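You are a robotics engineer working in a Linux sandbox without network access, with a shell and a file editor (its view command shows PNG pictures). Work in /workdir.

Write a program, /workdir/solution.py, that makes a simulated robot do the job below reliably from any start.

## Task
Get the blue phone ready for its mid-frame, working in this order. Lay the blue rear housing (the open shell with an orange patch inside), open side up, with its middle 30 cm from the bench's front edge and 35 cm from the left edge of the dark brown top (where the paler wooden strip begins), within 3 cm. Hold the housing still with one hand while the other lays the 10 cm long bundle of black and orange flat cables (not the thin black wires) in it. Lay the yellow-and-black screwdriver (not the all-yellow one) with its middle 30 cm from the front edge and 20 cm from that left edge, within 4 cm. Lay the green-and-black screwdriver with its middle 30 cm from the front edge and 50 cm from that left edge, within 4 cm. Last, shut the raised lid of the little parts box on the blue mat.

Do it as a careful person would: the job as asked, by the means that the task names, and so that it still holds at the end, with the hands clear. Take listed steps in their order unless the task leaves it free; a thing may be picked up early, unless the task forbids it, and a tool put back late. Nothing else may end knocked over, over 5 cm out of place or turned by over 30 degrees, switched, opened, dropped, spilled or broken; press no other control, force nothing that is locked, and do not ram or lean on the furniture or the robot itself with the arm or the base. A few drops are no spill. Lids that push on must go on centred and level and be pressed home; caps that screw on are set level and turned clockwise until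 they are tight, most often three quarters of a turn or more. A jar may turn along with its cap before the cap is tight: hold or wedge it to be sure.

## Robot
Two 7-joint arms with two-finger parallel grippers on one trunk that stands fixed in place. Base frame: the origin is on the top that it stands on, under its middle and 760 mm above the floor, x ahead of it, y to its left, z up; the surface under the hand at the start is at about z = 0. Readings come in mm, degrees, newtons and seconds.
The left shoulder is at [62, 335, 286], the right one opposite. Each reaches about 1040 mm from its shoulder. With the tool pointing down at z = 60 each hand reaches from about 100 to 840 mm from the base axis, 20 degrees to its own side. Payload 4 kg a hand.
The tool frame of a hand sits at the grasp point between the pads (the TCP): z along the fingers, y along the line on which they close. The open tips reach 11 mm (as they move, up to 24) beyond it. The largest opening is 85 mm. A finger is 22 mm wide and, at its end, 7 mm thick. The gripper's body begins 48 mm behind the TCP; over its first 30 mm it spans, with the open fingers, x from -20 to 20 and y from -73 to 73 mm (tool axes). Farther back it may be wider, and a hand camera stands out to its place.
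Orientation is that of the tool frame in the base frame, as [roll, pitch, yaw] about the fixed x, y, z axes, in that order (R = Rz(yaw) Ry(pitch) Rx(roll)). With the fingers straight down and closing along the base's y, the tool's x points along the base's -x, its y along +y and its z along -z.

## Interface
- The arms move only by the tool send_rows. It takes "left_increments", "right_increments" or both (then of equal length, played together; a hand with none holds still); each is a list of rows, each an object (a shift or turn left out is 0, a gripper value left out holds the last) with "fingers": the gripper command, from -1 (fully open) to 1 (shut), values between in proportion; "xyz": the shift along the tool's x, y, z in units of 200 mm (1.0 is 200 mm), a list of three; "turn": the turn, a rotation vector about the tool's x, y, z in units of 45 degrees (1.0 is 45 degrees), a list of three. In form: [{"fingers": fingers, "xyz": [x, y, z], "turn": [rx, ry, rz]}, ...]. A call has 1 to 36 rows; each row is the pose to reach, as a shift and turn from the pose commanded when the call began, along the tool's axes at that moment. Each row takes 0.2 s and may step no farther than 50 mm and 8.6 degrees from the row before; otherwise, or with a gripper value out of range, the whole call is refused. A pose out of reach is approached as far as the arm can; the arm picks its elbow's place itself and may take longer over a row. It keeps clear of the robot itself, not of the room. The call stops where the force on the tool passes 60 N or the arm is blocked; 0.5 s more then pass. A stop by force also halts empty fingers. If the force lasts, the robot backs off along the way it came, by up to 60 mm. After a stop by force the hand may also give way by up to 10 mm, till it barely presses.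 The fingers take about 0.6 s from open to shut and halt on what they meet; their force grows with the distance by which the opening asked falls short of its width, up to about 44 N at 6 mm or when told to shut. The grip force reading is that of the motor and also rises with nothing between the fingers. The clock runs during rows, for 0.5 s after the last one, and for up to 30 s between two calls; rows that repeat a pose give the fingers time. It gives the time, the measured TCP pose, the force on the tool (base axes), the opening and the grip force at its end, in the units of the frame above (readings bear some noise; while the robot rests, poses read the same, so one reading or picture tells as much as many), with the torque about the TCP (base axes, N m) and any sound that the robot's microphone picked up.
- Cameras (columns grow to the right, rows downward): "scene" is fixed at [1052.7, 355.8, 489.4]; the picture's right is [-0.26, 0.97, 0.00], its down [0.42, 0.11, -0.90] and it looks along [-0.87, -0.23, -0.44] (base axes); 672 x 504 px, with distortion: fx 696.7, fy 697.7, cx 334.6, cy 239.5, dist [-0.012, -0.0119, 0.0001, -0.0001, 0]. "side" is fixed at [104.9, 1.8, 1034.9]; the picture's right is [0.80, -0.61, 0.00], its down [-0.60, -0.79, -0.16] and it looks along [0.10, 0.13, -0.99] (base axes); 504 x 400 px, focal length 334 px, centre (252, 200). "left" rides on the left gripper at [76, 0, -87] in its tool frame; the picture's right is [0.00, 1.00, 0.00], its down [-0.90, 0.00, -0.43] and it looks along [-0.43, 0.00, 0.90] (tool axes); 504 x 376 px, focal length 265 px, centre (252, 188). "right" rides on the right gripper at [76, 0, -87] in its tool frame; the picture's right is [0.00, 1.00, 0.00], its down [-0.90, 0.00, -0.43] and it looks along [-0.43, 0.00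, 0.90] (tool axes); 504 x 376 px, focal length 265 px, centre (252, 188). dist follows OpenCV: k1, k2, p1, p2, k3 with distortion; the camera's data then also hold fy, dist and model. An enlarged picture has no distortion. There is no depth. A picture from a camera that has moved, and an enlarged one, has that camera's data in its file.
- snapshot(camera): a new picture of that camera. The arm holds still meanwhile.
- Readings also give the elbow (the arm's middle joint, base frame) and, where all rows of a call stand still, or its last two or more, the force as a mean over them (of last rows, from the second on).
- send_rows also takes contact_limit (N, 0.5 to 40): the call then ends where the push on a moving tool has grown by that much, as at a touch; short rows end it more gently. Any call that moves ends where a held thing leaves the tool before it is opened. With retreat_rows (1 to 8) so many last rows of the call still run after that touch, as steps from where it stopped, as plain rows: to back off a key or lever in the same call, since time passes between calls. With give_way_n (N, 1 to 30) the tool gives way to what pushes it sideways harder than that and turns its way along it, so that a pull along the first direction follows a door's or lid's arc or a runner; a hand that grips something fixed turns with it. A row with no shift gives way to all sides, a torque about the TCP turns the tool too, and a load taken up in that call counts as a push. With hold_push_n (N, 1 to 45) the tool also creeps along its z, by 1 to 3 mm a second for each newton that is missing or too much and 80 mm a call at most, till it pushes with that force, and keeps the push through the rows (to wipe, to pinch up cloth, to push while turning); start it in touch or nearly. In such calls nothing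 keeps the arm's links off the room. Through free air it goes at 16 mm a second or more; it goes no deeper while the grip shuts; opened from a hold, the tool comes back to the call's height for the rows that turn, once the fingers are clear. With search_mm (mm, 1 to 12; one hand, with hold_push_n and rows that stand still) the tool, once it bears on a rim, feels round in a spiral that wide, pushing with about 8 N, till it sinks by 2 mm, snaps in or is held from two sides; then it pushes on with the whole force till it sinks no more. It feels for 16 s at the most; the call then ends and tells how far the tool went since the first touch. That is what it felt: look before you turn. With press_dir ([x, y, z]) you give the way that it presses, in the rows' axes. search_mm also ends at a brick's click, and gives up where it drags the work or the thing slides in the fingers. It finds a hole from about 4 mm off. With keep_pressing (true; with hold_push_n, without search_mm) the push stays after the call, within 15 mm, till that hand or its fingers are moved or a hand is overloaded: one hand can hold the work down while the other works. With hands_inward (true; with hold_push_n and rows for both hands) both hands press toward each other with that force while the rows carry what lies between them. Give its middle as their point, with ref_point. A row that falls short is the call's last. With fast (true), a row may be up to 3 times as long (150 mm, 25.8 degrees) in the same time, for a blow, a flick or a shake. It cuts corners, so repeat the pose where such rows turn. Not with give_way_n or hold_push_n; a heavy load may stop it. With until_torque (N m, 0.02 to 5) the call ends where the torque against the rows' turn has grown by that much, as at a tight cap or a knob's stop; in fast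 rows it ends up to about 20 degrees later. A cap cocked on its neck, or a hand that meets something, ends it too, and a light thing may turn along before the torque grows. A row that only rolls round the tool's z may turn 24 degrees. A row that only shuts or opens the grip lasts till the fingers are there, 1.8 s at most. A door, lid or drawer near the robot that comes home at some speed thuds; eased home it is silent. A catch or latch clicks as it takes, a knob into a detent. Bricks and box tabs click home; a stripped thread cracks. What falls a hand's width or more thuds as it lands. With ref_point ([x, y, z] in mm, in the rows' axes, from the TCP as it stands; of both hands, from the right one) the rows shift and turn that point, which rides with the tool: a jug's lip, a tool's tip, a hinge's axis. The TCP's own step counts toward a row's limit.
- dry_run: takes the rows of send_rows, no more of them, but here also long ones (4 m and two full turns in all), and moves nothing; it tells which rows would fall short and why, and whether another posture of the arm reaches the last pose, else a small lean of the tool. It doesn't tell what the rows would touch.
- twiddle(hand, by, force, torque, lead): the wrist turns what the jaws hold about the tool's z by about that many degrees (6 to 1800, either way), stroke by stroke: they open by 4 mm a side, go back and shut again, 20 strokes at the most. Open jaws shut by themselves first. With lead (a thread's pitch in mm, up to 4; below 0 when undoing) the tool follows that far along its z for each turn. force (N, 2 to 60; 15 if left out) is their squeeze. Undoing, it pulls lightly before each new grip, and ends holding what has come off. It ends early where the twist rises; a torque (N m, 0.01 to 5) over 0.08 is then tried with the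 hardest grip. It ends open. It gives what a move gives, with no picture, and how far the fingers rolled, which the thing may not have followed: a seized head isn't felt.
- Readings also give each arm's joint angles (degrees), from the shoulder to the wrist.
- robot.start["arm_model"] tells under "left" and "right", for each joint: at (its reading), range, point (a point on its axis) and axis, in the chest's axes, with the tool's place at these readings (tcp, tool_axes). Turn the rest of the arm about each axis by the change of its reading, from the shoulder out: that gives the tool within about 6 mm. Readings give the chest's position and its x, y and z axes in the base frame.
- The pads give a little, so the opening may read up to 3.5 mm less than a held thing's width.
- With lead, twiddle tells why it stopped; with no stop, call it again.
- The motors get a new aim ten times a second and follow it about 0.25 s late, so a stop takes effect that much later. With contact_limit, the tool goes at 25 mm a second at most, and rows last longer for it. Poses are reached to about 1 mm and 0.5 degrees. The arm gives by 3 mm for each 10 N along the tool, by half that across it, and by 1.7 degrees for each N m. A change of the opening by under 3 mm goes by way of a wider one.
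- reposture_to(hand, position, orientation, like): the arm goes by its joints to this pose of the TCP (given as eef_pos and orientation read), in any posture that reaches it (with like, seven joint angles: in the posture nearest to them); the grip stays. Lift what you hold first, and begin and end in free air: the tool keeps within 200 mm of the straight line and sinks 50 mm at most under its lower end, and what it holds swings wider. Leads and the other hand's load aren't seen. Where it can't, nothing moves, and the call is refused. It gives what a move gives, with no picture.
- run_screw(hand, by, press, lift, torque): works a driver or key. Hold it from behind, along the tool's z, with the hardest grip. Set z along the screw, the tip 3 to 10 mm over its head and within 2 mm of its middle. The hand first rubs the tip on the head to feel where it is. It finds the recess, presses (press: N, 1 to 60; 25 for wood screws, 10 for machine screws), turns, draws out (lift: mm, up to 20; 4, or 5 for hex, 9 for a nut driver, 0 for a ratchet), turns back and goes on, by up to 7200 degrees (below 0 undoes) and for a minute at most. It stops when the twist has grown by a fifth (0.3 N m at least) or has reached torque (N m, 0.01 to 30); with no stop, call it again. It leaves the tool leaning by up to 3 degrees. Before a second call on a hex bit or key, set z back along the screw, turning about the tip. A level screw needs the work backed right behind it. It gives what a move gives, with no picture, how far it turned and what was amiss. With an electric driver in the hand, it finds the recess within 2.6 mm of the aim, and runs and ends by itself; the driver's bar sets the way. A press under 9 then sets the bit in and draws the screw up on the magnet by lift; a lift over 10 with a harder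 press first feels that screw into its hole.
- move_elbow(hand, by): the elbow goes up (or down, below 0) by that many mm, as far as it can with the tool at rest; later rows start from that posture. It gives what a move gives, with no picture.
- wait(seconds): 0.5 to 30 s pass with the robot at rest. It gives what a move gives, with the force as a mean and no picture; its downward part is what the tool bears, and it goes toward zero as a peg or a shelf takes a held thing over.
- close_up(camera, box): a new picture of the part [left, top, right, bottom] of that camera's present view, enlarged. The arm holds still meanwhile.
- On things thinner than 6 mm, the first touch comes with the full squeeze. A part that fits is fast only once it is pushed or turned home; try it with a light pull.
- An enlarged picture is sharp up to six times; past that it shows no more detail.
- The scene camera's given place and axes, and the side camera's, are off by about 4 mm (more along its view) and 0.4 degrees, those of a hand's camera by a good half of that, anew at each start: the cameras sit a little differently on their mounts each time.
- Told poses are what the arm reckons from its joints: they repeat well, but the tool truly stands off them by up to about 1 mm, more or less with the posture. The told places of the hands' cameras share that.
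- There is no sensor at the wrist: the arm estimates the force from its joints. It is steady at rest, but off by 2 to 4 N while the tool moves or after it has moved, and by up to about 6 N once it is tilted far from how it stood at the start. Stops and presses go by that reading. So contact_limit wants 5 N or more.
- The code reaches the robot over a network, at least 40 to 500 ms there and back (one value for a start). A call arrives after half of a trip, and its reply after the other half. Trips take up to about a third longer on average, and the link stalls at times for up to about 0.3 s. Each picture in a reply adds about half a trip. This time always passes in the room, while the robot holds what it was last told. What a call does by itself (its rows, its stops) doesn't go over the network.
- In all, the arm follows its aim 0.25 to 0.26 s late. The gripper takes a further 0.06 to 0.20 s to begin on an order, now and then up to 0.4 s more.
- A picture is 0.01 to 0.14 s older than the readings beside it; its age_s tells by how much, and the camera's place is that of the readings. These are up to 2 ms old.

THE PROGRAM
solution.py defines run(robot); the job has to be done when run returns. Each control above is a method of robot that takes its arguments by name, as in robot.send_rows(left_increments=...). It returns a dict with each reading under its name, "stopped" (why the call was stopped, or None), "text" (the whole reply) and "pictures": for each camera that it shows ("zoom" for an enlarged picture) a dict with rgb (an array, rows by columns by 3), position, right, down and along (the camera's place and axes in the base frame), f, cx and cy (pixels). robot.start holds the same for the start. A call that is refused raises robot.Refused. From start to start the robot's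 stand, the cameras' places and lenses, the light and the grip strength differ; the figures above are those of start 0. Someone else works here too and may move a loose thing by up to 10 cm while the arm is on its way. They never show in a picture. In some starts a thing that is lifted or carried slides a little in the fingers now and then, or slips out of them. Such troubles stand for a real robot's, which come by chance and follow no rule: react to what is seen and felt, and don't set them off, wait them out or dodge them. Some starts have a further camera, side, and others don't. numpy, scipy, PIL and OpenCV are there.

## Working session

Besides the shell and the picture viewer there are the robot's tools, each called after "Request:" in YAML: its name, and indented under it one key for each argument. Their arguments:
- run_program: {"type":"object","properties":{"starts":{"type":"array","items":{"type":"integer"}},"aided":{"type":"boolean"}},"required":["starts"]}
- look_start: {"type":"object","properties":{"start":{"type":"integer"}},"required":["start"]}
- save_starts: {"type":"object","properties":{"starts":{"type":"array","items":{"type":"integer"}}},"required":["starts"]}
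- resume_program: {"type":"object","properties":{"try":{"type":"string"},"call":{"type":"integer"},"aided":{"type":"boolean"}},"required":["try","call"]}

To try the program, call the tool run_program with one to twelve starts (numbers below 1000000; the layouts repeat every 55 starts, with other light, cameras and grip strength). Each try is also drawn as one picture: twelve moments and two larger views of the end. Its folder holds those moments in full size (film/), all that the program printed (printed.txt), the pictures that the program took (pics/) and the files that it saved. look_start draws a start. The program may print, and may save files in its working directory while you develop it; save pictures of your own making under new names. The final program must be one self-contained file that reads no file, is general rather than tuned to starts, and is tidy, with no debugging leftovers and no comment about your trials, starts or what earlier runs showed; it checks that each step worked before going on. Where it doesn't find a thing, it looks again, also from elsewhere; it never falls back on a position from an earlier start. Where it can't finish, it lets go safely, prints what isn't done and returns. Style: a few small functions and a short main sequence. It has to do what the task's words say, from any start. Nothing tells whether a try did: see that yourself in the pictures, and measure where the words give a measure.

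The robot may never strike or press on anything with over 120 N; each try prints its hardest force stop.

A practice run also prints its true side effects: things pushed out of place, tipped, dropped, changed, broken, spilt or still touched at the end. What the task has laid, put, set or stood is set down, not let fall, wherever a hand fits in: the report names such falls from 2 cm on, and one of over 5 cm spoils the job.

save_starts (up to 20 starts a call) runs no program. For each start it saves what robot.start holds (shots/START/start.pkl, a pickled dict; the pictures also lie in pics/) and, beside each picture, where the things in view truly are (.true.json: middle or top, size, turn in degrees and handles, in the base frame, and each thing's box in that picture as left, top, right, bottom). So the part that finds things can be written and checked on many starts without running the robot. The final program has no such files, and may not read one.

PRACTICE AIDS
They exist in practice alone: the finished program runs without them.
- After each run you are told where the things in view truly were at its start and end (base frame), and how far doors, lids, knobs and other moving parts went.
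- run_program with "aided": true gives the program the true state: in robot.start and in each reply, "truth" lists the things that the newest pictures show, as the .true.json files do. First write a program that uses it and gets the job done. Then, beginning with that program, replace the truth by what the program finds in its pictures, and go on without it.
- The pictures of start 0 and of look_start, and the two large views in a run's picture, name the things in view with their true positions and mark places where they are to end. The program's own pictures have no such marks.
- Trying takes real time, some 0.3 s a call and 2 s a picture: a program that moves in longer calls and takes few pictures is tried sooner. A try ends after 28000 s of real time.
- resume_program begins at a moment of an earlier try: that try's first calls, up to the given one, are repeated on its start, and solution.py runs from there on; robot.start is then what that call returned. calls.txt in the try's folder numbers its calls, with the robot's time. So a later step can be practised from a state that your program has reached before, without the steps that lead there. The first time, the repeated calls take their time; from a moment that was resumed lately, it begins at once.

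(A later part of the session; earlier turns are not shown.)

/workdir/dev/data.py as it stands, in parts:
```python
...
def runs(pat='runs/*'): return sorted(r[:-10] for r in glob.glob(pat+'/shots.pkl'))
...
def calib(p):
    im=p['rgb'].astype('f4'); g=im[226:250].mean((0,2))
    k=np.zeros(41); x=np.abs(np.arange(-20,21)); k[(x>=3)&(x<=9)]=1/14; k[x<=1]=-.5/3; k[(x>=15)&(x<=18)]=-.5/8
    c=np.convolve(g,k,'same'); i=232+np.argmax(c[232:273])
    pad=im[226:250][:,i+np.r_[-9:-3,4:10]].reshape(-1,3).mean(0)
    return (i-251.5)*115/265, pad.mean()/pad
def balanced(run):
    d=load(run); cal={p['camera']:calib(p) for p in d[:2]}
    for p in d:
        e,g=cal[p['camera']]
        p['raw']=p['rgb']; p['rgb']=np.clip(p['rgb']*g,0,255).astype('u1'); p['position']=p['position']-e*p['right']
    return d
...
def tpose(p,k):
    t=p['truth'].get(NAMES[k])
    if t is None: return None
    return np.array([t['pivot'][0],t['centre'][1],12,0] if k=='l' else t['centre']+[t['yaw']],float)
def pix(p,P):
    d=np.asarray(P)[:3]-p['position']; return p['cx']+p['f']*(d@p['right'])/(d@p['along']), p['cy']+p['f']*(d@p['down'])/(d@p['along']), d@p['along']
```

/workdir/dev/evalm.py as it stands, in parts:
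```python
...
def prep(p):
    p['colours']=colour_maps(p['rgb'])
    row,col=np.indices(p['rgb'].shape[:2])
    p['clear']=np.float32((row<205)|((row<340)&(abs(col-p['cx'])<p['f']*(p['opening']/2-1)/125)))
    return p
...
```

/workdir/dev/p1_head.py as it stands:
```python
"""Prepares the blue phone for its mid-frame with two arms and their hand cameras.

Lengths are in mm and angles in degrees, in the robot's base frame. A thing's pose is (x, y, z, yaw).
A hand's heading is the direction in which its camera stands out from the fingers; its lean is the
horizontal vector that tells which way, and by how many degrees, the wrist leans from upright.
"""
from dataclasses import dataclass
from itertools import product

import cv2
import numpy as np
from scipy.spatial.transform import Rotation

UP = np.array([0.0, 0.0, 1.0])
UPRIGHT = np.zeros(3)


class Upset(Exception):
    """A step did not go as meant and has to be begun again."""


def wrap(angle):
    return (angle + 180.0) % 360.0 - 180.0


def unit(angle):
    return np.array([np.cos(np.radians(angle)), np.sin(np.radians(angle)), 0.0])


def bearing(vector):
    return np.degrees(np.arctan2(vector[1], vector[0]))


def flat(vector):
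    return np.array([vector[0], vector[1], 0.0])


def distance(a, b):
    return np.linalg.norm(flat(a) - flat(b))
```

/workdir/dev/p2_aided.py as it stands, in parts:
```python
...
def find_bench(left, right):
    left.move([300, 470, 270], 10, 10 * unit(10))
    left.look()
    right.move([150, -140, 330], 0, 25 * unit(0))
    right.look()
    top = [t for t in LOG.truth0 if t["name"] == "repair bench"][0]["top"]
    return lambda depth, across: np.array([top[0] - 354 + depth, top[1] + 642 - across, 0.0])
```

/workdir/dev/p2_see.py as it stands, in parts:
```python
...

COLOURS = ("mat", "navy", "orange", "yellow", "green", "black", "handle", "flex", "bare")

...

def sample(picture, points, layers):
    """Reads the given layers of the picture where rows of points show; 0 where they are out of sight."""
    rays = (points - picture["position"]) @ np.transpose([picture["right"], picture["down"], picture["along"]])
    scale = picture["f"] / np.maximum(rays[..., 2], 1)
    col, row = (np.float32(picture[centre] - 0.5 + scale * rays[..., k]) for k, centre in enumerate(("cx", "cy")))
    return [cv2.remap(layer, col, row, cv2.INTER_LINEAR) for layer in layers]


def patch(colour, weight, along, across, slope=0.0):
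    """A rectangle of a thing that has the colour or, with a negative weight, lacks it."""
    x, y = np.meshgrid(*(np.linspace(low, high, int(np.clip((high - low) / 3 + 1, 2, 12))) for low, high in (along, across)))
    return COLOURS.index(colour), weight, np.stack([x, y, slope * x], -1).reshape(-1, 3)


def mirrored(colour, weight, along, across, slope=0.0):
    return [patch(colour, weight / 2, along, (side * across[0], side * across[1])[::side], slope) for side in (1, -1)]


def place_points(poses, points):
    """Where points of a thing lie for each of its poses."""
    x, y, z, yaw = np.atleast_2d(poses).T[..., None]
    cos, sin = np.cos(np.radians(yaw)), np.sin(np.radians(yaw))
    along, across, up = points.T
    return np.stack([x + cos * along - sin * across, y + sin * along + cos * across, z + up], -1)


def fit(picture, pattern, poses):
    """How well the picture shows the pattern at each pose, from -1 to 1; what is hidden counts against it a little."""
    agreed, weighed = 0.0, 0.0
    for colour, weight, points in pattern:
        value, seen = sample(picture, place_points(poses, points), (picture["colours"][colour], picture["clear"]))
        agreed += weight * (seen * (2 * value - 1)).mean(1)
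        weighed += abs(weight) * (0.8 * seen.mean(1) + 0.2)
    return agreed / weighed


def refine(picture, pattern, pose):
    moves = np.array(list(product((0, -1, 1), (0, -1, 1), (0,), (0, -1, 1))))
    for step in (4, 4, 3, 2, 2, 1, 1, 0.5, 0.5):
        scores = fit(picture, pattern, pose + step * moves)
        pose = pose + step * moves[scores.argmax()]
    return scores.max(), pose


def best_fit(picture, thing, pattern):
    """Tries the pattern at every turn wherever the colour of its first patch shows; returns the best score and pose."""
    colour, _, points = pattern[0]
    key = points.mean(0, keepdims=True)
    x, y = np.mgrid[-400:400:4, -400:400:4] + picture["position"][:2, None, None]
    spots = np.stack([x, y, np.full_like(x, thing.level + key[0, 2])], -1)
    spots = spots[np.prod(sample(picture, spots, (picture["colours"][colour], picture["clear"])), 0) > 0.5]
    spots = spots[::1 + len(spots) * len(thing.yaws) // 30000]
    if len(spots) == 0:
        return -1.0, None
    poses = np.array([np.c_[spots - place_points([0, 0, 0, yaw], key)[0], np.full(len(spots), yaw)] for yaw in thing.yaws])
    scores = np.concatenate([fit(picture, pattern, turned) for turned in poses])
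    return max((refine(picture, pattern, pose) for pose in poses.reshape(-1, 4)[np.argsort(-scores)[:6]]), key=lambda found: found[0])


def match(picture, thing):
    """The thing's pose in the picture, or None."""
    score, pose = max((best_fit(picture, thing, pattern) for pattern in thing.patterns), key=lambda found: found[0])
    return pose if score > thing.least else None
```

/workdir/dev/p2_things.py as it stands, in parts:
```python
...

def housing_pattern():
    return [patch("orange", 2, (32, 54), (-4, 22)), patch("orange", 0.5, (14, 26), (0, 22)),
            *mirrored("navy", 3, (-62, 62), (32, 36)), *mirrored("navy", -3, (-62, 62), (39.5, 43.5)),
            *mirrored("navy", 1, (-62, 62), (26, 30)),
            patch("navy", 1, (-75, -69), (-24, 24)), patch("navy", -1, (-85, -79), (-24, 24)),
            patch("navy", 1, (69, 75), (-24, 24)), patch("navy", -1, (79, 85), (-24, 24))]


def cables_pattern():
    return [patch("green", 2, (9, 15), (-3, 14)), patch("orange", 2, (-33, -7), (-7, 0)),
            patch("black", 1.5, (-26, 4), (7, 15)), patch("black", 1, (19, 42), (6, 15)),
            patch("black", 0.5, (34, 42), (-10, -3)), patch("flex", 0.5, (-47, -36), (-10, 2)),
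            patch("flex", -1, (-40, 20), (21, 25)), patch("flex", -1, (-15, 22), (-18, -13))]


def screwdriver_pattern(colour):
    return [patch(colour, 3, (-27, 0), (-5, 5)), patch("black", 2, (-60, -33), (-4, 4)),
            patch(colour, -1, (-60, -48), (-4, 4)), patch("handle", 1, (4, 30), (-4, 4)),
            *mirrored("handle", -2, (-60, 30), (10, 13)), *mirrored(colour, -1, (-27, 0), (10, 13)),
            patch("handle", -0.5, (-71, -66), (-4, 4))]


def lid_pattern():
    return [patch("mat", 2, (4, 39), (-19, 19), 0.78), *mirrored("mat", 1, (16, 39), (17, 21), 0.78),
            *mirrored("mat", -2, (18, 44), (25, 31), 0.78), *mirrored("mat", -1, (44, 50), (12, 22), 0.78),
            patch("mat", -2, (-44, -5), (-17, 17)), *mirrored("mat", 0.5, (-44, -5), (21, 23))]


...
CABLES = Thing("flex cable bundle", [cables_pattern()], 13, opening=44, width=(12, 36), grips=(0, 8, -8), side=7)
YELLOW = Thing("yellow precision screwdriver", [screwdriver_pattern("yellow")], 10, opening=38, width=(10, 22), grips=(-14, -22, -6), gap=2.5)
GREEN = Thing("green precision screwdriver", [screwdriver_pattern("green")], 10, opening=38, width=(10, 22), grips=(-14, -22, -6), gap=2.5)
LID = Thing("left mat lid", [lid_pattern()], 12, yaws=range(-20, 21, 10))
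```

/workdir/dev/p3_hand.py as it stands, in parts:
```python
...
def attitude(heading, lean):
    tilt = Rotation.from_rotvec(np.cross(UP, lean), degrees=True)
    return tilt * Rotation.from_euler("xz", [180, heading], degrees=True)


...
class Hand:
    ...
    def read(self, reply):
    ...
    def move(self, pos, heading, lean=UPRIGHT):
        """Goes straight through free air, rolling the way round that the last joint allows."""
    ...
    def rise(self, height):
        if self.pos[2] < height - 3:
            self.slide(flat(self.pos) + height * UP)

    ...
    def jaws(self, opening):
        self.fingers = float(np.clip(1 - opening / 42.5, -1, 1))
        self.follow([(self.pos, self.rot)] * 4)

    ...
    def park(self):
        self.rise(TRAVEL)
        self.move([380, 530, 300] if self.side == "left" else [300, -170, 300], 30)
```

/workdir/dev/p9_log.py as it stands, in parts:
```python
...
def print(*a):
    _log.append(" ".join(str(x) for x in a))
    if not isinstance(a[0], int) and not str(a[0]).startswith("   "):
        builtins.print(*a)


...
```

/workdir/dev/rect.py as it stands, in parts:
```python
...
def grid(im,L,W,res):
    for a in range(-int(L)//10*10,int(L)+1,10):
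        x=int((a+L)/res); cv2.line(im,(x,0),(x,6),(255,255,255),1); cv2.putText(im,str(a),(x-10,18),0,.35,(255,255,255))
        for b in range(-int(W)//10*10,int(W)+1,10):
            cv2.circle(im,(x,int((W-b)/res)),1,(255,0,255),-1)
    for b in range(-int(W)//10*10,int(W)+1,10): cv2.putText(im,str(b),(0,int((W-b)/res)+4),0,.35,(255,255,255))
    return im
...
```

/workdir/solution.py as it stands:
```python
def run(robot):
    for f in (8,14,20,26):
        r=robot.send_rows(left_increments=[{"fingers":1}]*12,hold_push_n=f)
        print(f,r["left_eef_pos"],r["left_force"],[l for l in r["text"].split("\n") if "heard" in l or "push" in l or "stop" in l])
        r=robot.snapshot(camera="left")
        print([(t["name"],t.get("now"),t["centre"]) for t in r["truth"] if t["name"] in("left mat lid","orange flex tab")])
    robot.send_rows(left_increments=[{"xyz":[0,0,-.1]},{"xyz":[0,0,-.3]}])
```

View /workdir/v/a.png

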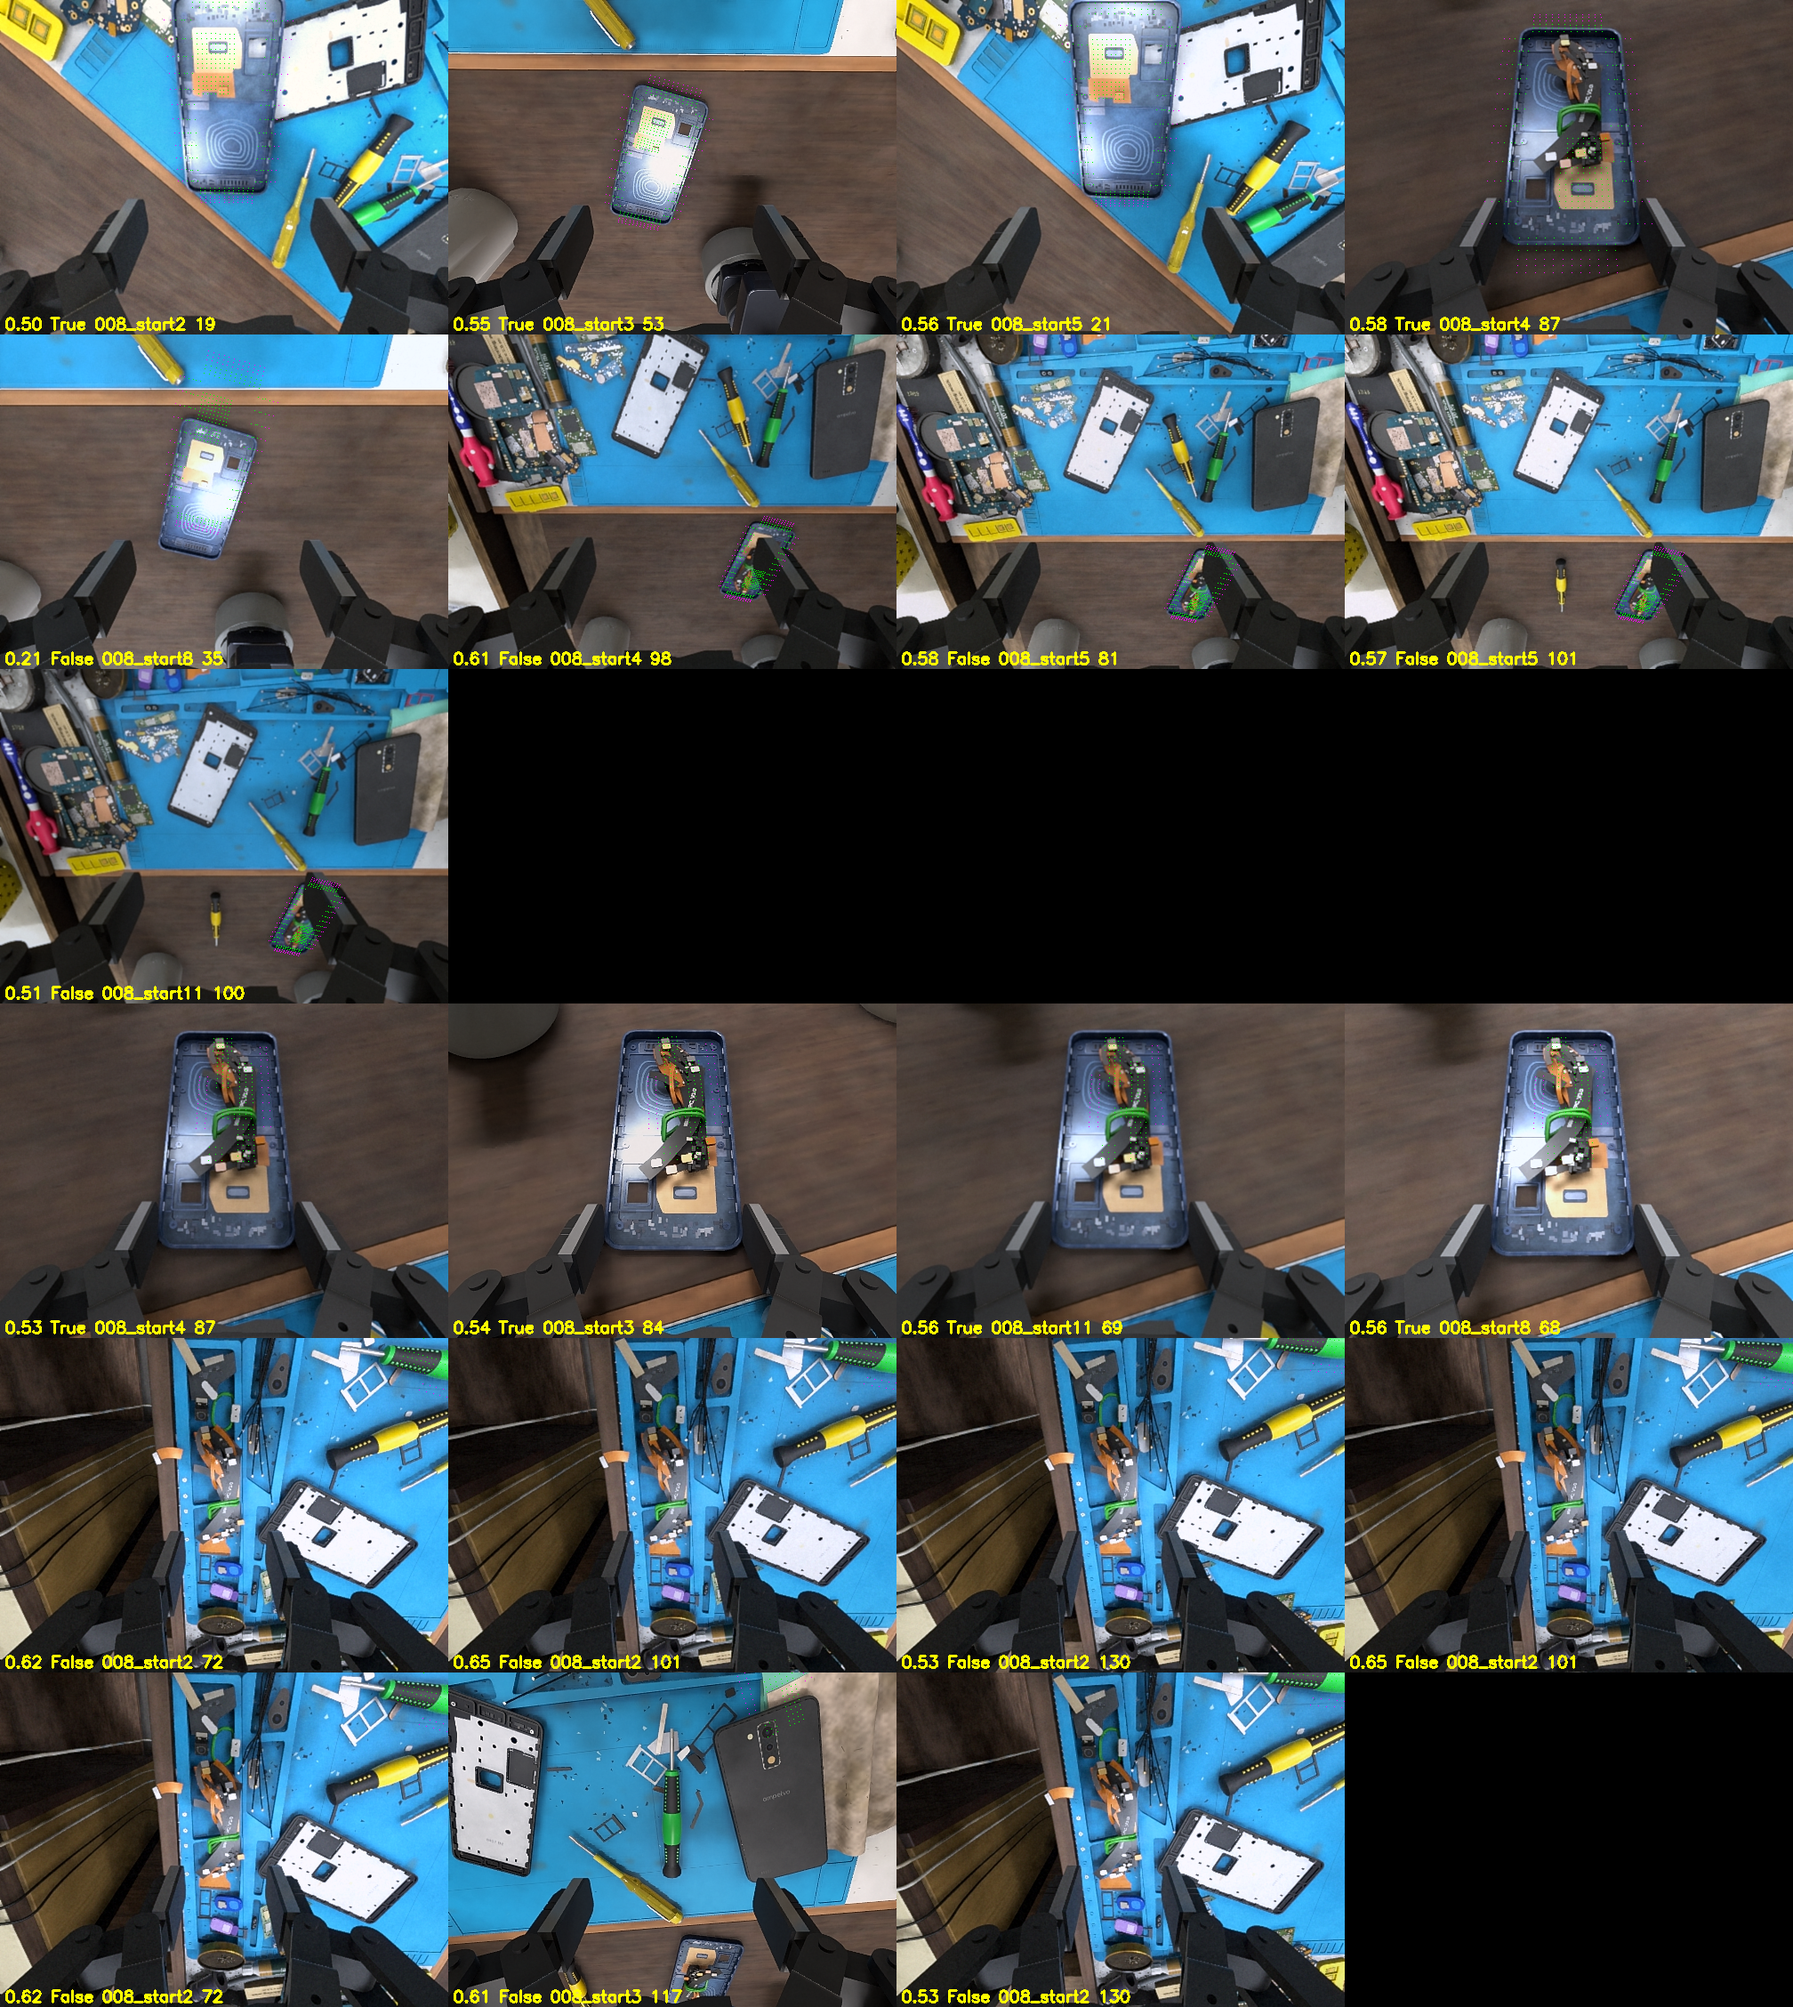

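View /workdir/v/b.png

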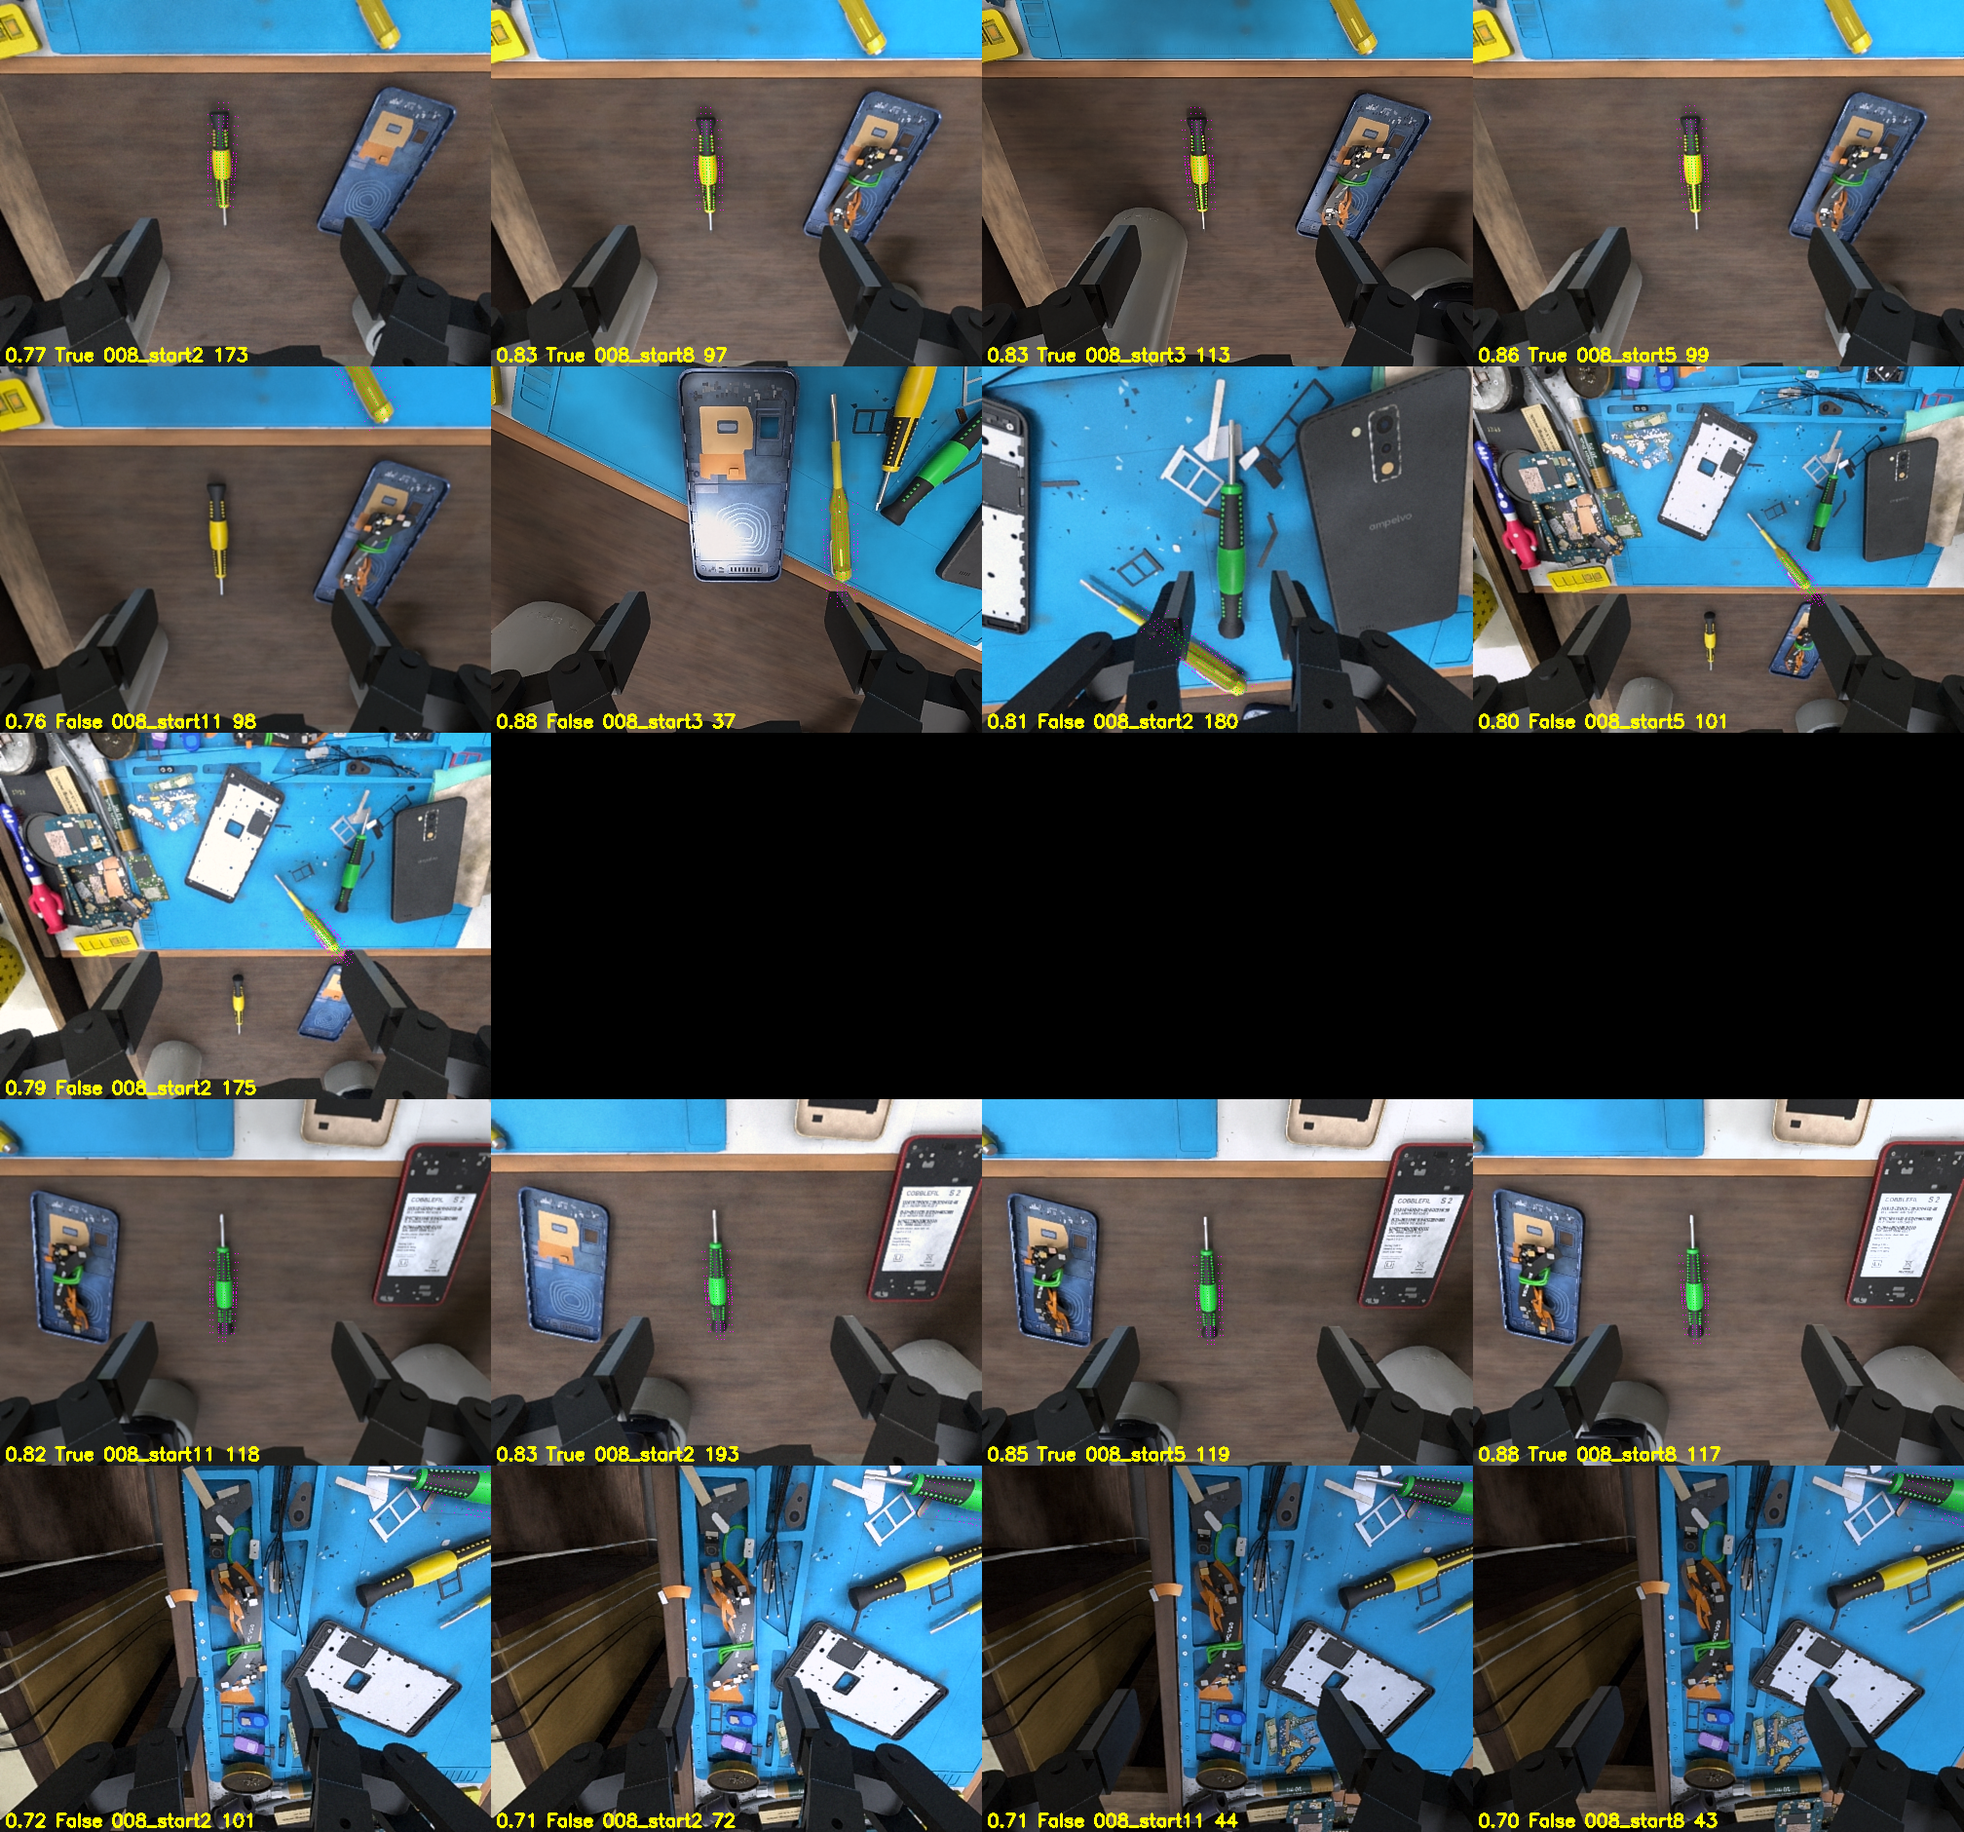

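```bash
cd /workdir && sed -i 's/return (i-251.5)\*115\/265, pad.mean()\/pad/return (i-251.5)*115\/265, pad.max()\/pad/' dev/data.py && python3 - <<'E'
import re
s=open('dev/p2_see.py').read()
a=s.index('COLOURS = '); b=s.index('def sample(')
s=s[:a]+'''COLOURS = ("mat", "navy", "tan", "orange", "yellow", "green", "black", "handle", "flex", "bare")


def ramp(value, zero, one):
    return np.clip((value - zero) / (one - zero), 0, 1)


def colour_maps(rgb):
    """How well each pixel fits each of COLOURS, from 0 to 1."""
    hue, sat, val = cv2.split(cv2.cvtColor(rgb / np.float32(255), cv2.COLOR_RGB2HSV))
    chroma = sat * val

    def tint(low, high, least):
        return ramp(hue, low - 3, low + 3) * ramp(hue, high + 3, high - 3) * ramp(chroma, 0.7 * least, 1.3 * least)

    mat, navy = tint(182, 211, 0.14) * ramp(sat, 0.3, 0.5), tint(211, 240, 0.06) * ramp(sat, 0.1, 0.2)
    wood, tan = tint(5, 40, 0.045), tint(20, 66, 0.1) * ramp(val, 0.4, 0.55)
    orange, yellow, green = tint(15, 42, 0.18), tint(43, 70, 0.2), tint(95, 165, 0.14)
    black = ramp(val, 0.8, 0.5) * ramp(chroma, 0.16, 0.08) * (1 - wood)
    handle, flex = np.minimum(1, black + yellow + green), np.minimum(1, black + orange + green)
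    maps = [mat, navy, tan, orange, yellow, green, black, handle, flex, np.maximum(mat, wood)]
    return [cv2.GaussianBlur(layer, (0, 0), 0.8) for layer in maps]


'''+s[b:]
a=s.index('def fit('); b=s.index('def refine(')
s=s[:a]+'''def fit(picture, pattern, poses):
    """How well the picture shows the pattern at each pose, from 0 to 1; no patch can make up for another."""
    logs = []
    for colour, weight, points in pattern:
        value, seen = sample(picture, place_points(poses, points), (picture["colours"][colour], picture["clear"]))
        share = (seen * value + (1 - seen) * 0.25).mean(1)
        logs.append(np.log(0.03 + 0.97 * (share if weight > 0 else 1 - share)))
    return np.exp(np.average(logs, 0, [abs(weight) for _, weight, _ in pattern]))


'''+s[b:]
a=s.index('    poses = np.array([np.c_'); b=s.index('def match(')
s=s[:a]+'''    poses = np.array([np.c_[spots - place_points([0, 0, 0, yaw], key)[0], np.full(len(spots), yaw)] for yaw in thing.yaws])
    scores = np.concatenate([fit(picture, pattern, turned) for turned in poses])
    poses, found = poses.reshape(-1, 4), []
    for _ in range(5):
        pose = poses[scores.argmax()]
        found.append(refine(picture, pattern, pose))
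        scores[np.linalg.norm(poses[:, :2] - pose[:2], axis=1) + np.abs(wrap(poses[:, 3] - pose[3])) < 30] = 0
    return max(found, key=lambda result: result[0])


'''+s[b:]
s=s.replace('return -1.0, None','return 0.0, None')
open('dev/p2_see.py','w').write(s)
E
python3 - <<'E'
import sys; sys.path.insert(0,'dev')
from evalm import *
from rect import grid
D=[p for r in runs('runs/00[78]*') for p in balanced(r)[2:]]
out=[]
for k,cols,dz in (('c',('black','green','orange'),1),('y',('black','yellow','mat'),0),('g',('black','green','mat'),0),('h',('navy','tan','orange'),3)):
  row=[]
  for onmat in (True,False):
    W=45 if k=='h' else 28 if k=='c' else 18
    a,b=np.meshgrid(np.arange(-85,85,.2),np.arange(W,-W,-.2)); pts=np.stack([a,b,0*a+dz],-1).reshape(-1,3); S=0;N=0
    for p in D:
        q=tpose(p,k)
        if q is None or q[2]>20 or (q[0]>300)!=onmat: continue
        u,v,z=pix(p,q)
        if not(abs(u-252)<60 and 25<v<260 and z<260): continue
        prep(p); L=sample(p,place_points(q,pts).reshape(*a.shape,3),[p['colours'][COLOURS.index(c)] for c in cols]+[p['clear']]); del p['colours']
        S=S+np.stack(L[:3],-1)*L[3][...,None]; N=N+L[3][...,None]
    row.append(grid((255*S/np.maximum(N,1)).astype('u1'),85,W,.2))
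  out.append(np.hstack(row))
cv2.imwrite('v/a.png',np.vstack(out))
E
```

```text
(no output)
```

View /workdir/v/a.png

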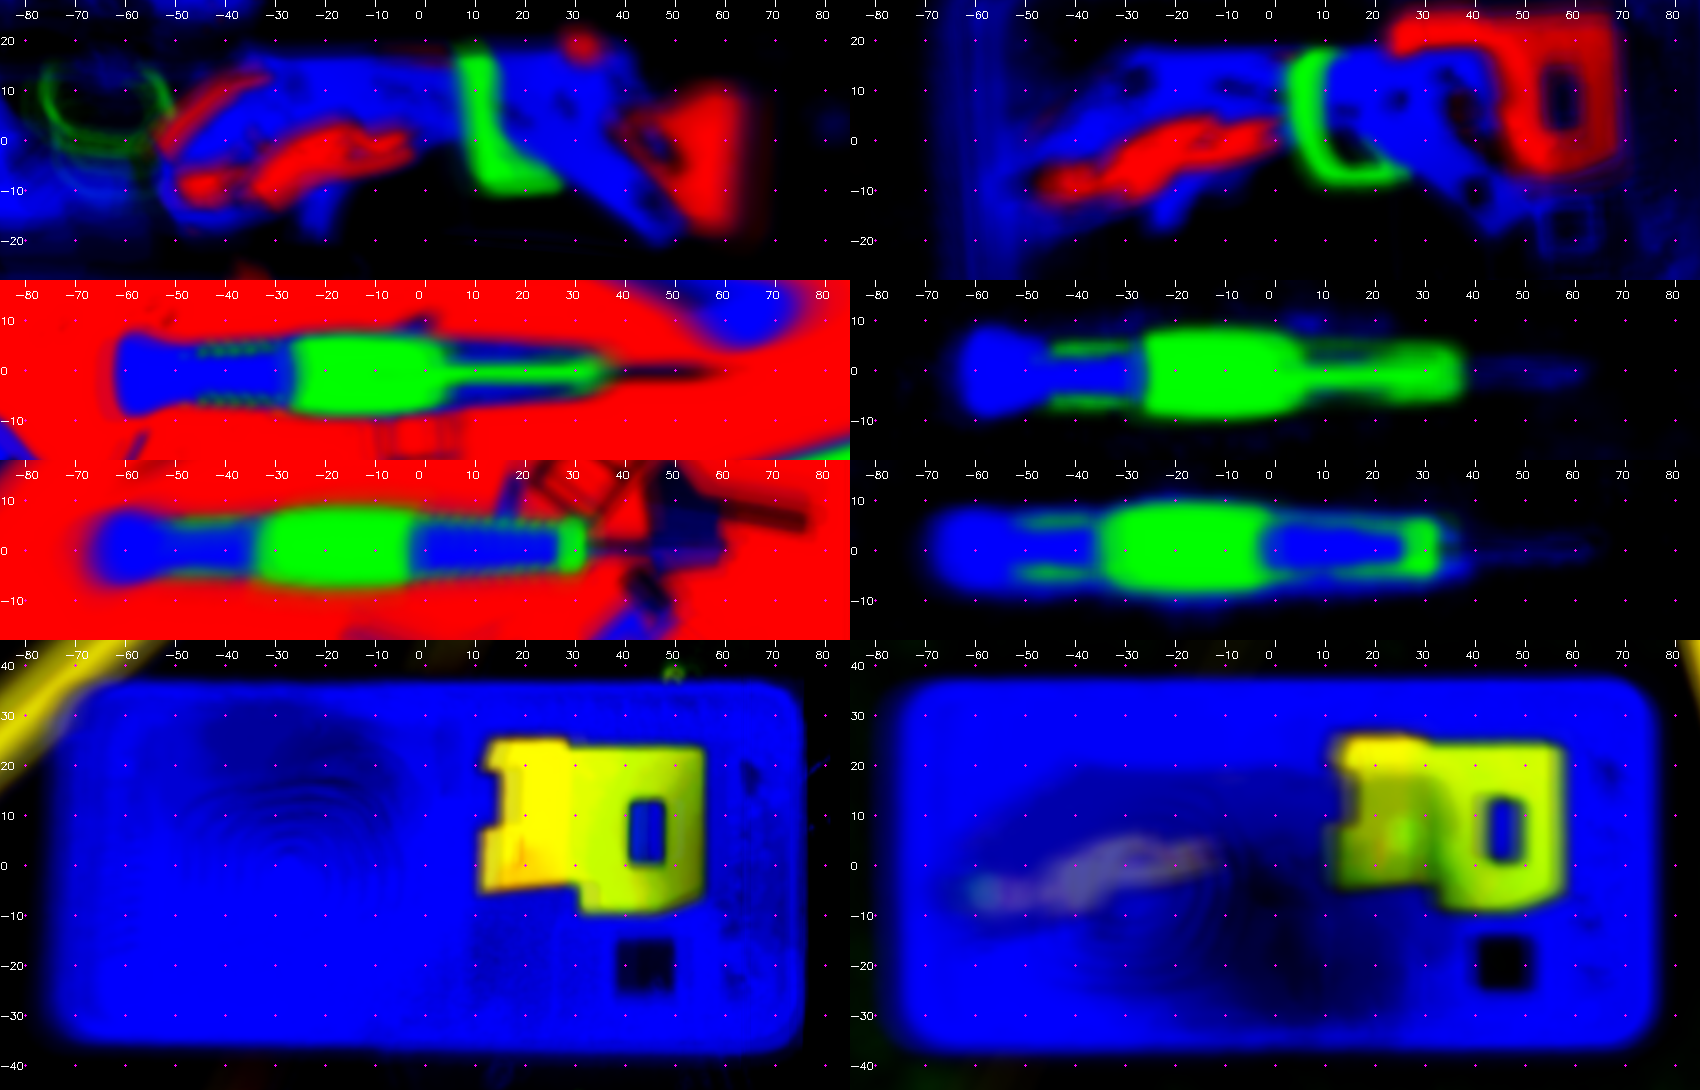

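```bash
cd /workdir && python3 - <<'E'
s=open('dev/p2_things.py').read()
a=s.index('def housing_pattern'); b=s.index('def lid_pattern')
s=s[:a]+'''def housing_pattern():
    return [patch("tan", 1.5, (30, 54), (-5, 22)), patch("tan", 0.5, (15, 28), (-1, 24)),
            *mirrored("navy", 4, (-62, 62), (30, 36.5)), *mirrored("navy", -4, (-62, 62), (38.5, 44)),
            patch("navy", 1, (-75, -66), (-24, 24)), patch("navy", -1, (-86, -78), (-24, 24)),
            patch("navy", 1, (60, 75), (-24, 24)), patch("navy", -1, (78, 86), (-24, 24))]


def cables_pattern():
    return [patch("green", 2, (6.5, 12.5), (-4, 15)), patch("green", -1, (-12, 0), (-4, 15)), patch("green", -1, (19, 31), (2, 15)),
            patch("orange", 1, (-31, -21), (-8, -1)), patch("orange", 1, (-20, -5), (-3, 2)),
            patch("black", 1, (-32, 2), (7, 16)), patch("black", 1, (17, 35), (2, 15)),
            patch("flex", 0.5, (32, 42), (-10, -4)), patch("flex", 0.5, (-48, -36), (-11, 2)),
            patch("flex", -1, (-35, 20), (20, 25)), patch("flex", -1, (-13, 3), (-15, -7))]


def screwdriver_pattern(colour, back):
    def span(start, end):
        return back + start, back + end

    return [patch(colour, 3, span(35, 64), (-6.5, 6.5)), patch("black", 2, span(2, 15), (-6, 6)),
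            patch("black", 1, span(17, 31), (-3, 3)), patch("handle", 1, span(68, 96), (-4, 4)),
            *mirrored("handle", -2, span(5, 95), (9, 12)), *mirrored(colour, -2, span(35, 64), (9.5, 12.5)),
            patch("handle", -1, span(-10, -3), (-5, 5)), patch(colour, -1, span(103, 120), (-3, 3))]


'''+s[b:]
s=s.replace('screwdriver_pattern("yellow")','screwdriver_pattern("yellow", -61)').replace('screwdriver_pattern("green")','screwdriver_pattern("green", -67)')
open('dev/p2_things.py','w').write(s)
E
(python3 dev/evalm.py hc 'runs/00[78]*' > /tmp/o1 & python3 dev/evalm.py ygl 'runs/00[78]*' > /tmp/o2; wait); cat /tmp/o1 /tmp/o2
```

```text
h time/pic 0.51
  true scores 77 [0.72 0.76 0.82 0.86 0.94]  missed 0
  false top [(0.58, '007_start1', 80), (0.57, '008_start4', 98), (0.56, '008_start2', 157), (0.56, '007_start1', 100), (0.55, '007_start1', 13), (0.54, '008_start11', 82)]
  depth 0 170 17 mean [ 1.1 -0.6 -0.6] sd [2.8 1.  0.6] max [5.8 3.3 2. ]
  depth 170 260 61 mean [1.3 0.1 0.1] sd [2.4 2.  0.6] max [8.  7.5 1.5]
  depth 260 500 49 mean [5.1 3.3 0.3] sd [4.4 3.2 1.8] max [14.1  9.7  5.5]
c time/pic 0.11
  true scores 32 [0.81 0.82 0.84 0.89 0.91]  missed 0
  false top [(0.64, '008_start8', 97), (0.57, '008_start3', 117), (0.52, '008_start3', 97), (0.5, '008_start4', 38), (0.5, '008_start2', 12), (0.5, '008_start11', 85)]
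  depth 0 170 18 mean [ 1.5 -0.6  1.8] sd [1.2 1.3 1. ] max [3.2 2.9 3.5]
  depth 170 260 43 mean [-0.3  0.1  1.8] sd [1.8 2.6 1.6] max [4.2 5.7 4.5]
  depth 260 500 24 mean [-1.   1.6  2.4] sd [1.9 4.1 1.9] max [ 4.7 11.9  8.5]
y time/pic 0.14
  true scores 41 [0.88 0.89 0.89 0.9  0.93]  missed 0
  false top [(0.76, '007_start1', 13), (0.73, '008_start2', 177), (0.71, '008_start3', 13), (0.7, '008_start11', 102), (0.7, '008_start8', 101), (0.7, '008_start3', 117)]
  depth 0 170 19 mean [-1.1 -0.8  0.4] sd [1.9 2.7 3.3] max [ 4.4  8.7 13. ]
  depth 170 260 36 mean [-0.8 -1.2  0.2] sd [1.6 1.8 1.6] max [5.7 5.2 3. ]
  depth 260 500 48 mean [-2.8 -1.  -0.1] sd [2.9 1.4 1.4] max [11.2  3.7  5.5]
g time/pic 0.09
  true scores 52 [0.86 0.88 0.9  0.91 0.98]  missed 0
  false top [(0.68, '008_start3', 59), (0.68, '008_start4', 62), (0.67, '008_start2', 43), (0.67, '008_start8', 43), (0.67, '007_start0', 43), (0.66, '008_start5', 45)]
  depth 0 170 16 mean [-0.8  2.7  2. ] sd [2.8 3.4 2.9] max [ 6.5 10.1  8. ]
  depth 170 260 25 mean [0.6 1.  0.3] sd [2.  1.7 0.7] max [4.3 5.3 1.5]
  depth 260 500 35 mean [1.4 1.6 1. ] sd [2.1 1.9 0.6] max [5.5 4.6 3.5]
l time/pic 0.34
  true scores 23 [0.93 0.94 0.96 0.97 0.99]  missed 0
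  false top [(0.81, '007_start1', 85), (0.81, '008_start2', 160), (0.81, '008_start4', 103), (0.81, '007_start0', 84), (0.8, '008_start5', 86), (0.8, '008_start8', 84)]
  depth 170 260 10 mean [ 1.2  0.3 -0.4] sd [1.7 0.7 1.5] max [5.6 1.7 3. ]
  depth 260 500 13 mean [ 1.   1.5 -2. ] sd [2.1 1.5 0.4] max [5.9 3.6 3. ]
```

```bash
cd /workdir && cat >> dev/p2_see.py <<'E'


def find_edge(picture, layer, centre, normals, half_length):
    """The straight line within 150 mm of centre across which the layer rises most: the rise, a point on it, its normal."""
    offsets, reach = np.arange(-180, 181), np.arange(-30, 31)
    kernel = np.sign(reach) * np.exp(-np.abs(reach) / 15)
    found = []
    for normal in normals:
        points = centre + offsets[:, None, None] * unit(normal) + np.arange(-half_length, half_length, 2)[:, None] * unit(normal + 90)
        value, seen = sample(picture, points, (layer, picture["clear"]))
        profile = (value * seen).sum(1) / (seen.sum(1) + 1e-6)
        in_sight = np.correlate(seen.mean(1) < 0.3, np.ones(len(reach))) == 0
        rises = in_sight * np.correlate(profile, kernel) / kernel.clip(0).sum()
        found.append((rises.max(), centre + (rises.argmax() - 150) * unit(normal), normal))
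    return max(found, key=lambda result: result[0])
E
python3 - <<'E'
import sys; sys.path.insert(0,'dev')
from evalm import *
import matplotlib; matplotlib.use('Agg'); import matplotlib.pyplot as plt
E
python3 - <<'E'
import sys; sys.path.insert(0,'dev')
from evalm import *
prof=np.full((600,1100,3),255,'u1')
for r in runs('runs/00[678]*'):
    d=balanced(r); L,R=prep(d[2]),prep(d[3]); top=L['truth0']['repair bench']['top']
    red,green,blue=np.log(cv2.split(R['rgb']+np.float32(8)))
    s,p,n=find_edge(R,red-green,np.array([-120,-150,0.]),np.arange(-8,8.1,.5),80)
    red,green,blue=np.log(cv2.split(L['rgb']+np.float32(8)))
    wood=L['colours'][COLOURS.index('bare')]
    c=p+350*unit(n)+(440-p[1])*unit(n+90)
    res=[]
    for k,layer in enumerate((wood*L['rgb'][...,1]/np.float32(255),np.clip(green-blue,0,.5)*wood)):
        s2,p2,_=find_edge(L,layer,c,[n+90],55); res+=[round(float(s2),3),round(p2[1]-top[1]-642,1)]
        pts=np.array([c[0],top[1]+642,0])+np.arange(-180,181)[:,None,None]*unit(90)+np.arange(-55,55,2)[:,None]*unit(0)
        v=sample(L,pts,[layer])[0].mean(1)
        cv2.polylines(prof,[np.int32(np.c_[np.arange(361)*3,290+300*k-v*450])],False,tuple(int(x) for x in np.random.randint(0,200,3)))
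    print(r,round(float(s),3),round(p[0]-top[0]+354,1),n,*res)
cv2.imwrite('v/a.png',prof)
E
cat dev/p1_head.py dev/p3_hand.py > solution.py; cat >> solution.py <<'E'

def run(robot):
    left, right = Hand(robot, "left"), Hand(robot, "right")
    for h in (left,right):
        h.rise(270); h.park()
    right.jaws(38)
    right.move([230,200,66],0)
    for pos,head,lean in [((154,258),0,0),((154,258),-10,0),((154,258),-25,0),((126,262),-10,0),((126,262),0,0),((126,262),-25,0),((110,270),-25,0),((150,300),0,0),((150,335),0,0),((170,335),90,0),((140,335),0,20),((120,335),0,24),((90,0),0,0),((110,0),0,0),((110,-30),0,0)]:
        rot=attitude(head,lean*unit(head)); back=right.rot.inv()
        rows=[{"xyz":(back.apply(np.array([*pos,z])-right.pos)/200).tolist(),"turn":((back*rot).as_rotvec(degrees=True)/45).tolist()} for z in (66,28,110)]
        print(pos,head,lean,robot.dry_run(right_increments=rows)["text"][:260].replace("\n"," | "))
E
```

```text
runs/006_start0 0.069 -1.0 0.0 0.194 83.0 0.129 80.0
runs/006_start1 0.09 2.0 0.5 0.154 5.0 0.084 -5.0
runs/006_start2 0.081 7.0 0.5 0.134 5.0 0.046 5.0
runs/007_start0 0.068 -1.0 -0.5 0.186 82.9 0.132 78.9
runs/007_start1 0.09 2.0 0.5 0.159 5.0 0.083 -5.0
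runs/008_start11 0.08 1.0 0.5 0.125 7.0 0.055 -2.0
runs/008_start2 0.082 7.0 1.0 0.148 5.0 0.048 6.0
runs/008_start3 0.089 -1.0 -0.5 0.191 84.9 0.135 81.9
runs/008_start4 0.077 1.0 -0.5 0.151 4.9 0.048 4.9
runs/008_start5 0.086 0.0 0.0 0.123 5.0 0.047 5.0
runs/008_start8 0.081 -2.0 0.5 0.117 5.0 0.047 -4.0Traceback (most recent call last):
  File "<stdin>", line 3, in <module>
ModuleNotFoundError: No module named 'matplotlib'
```

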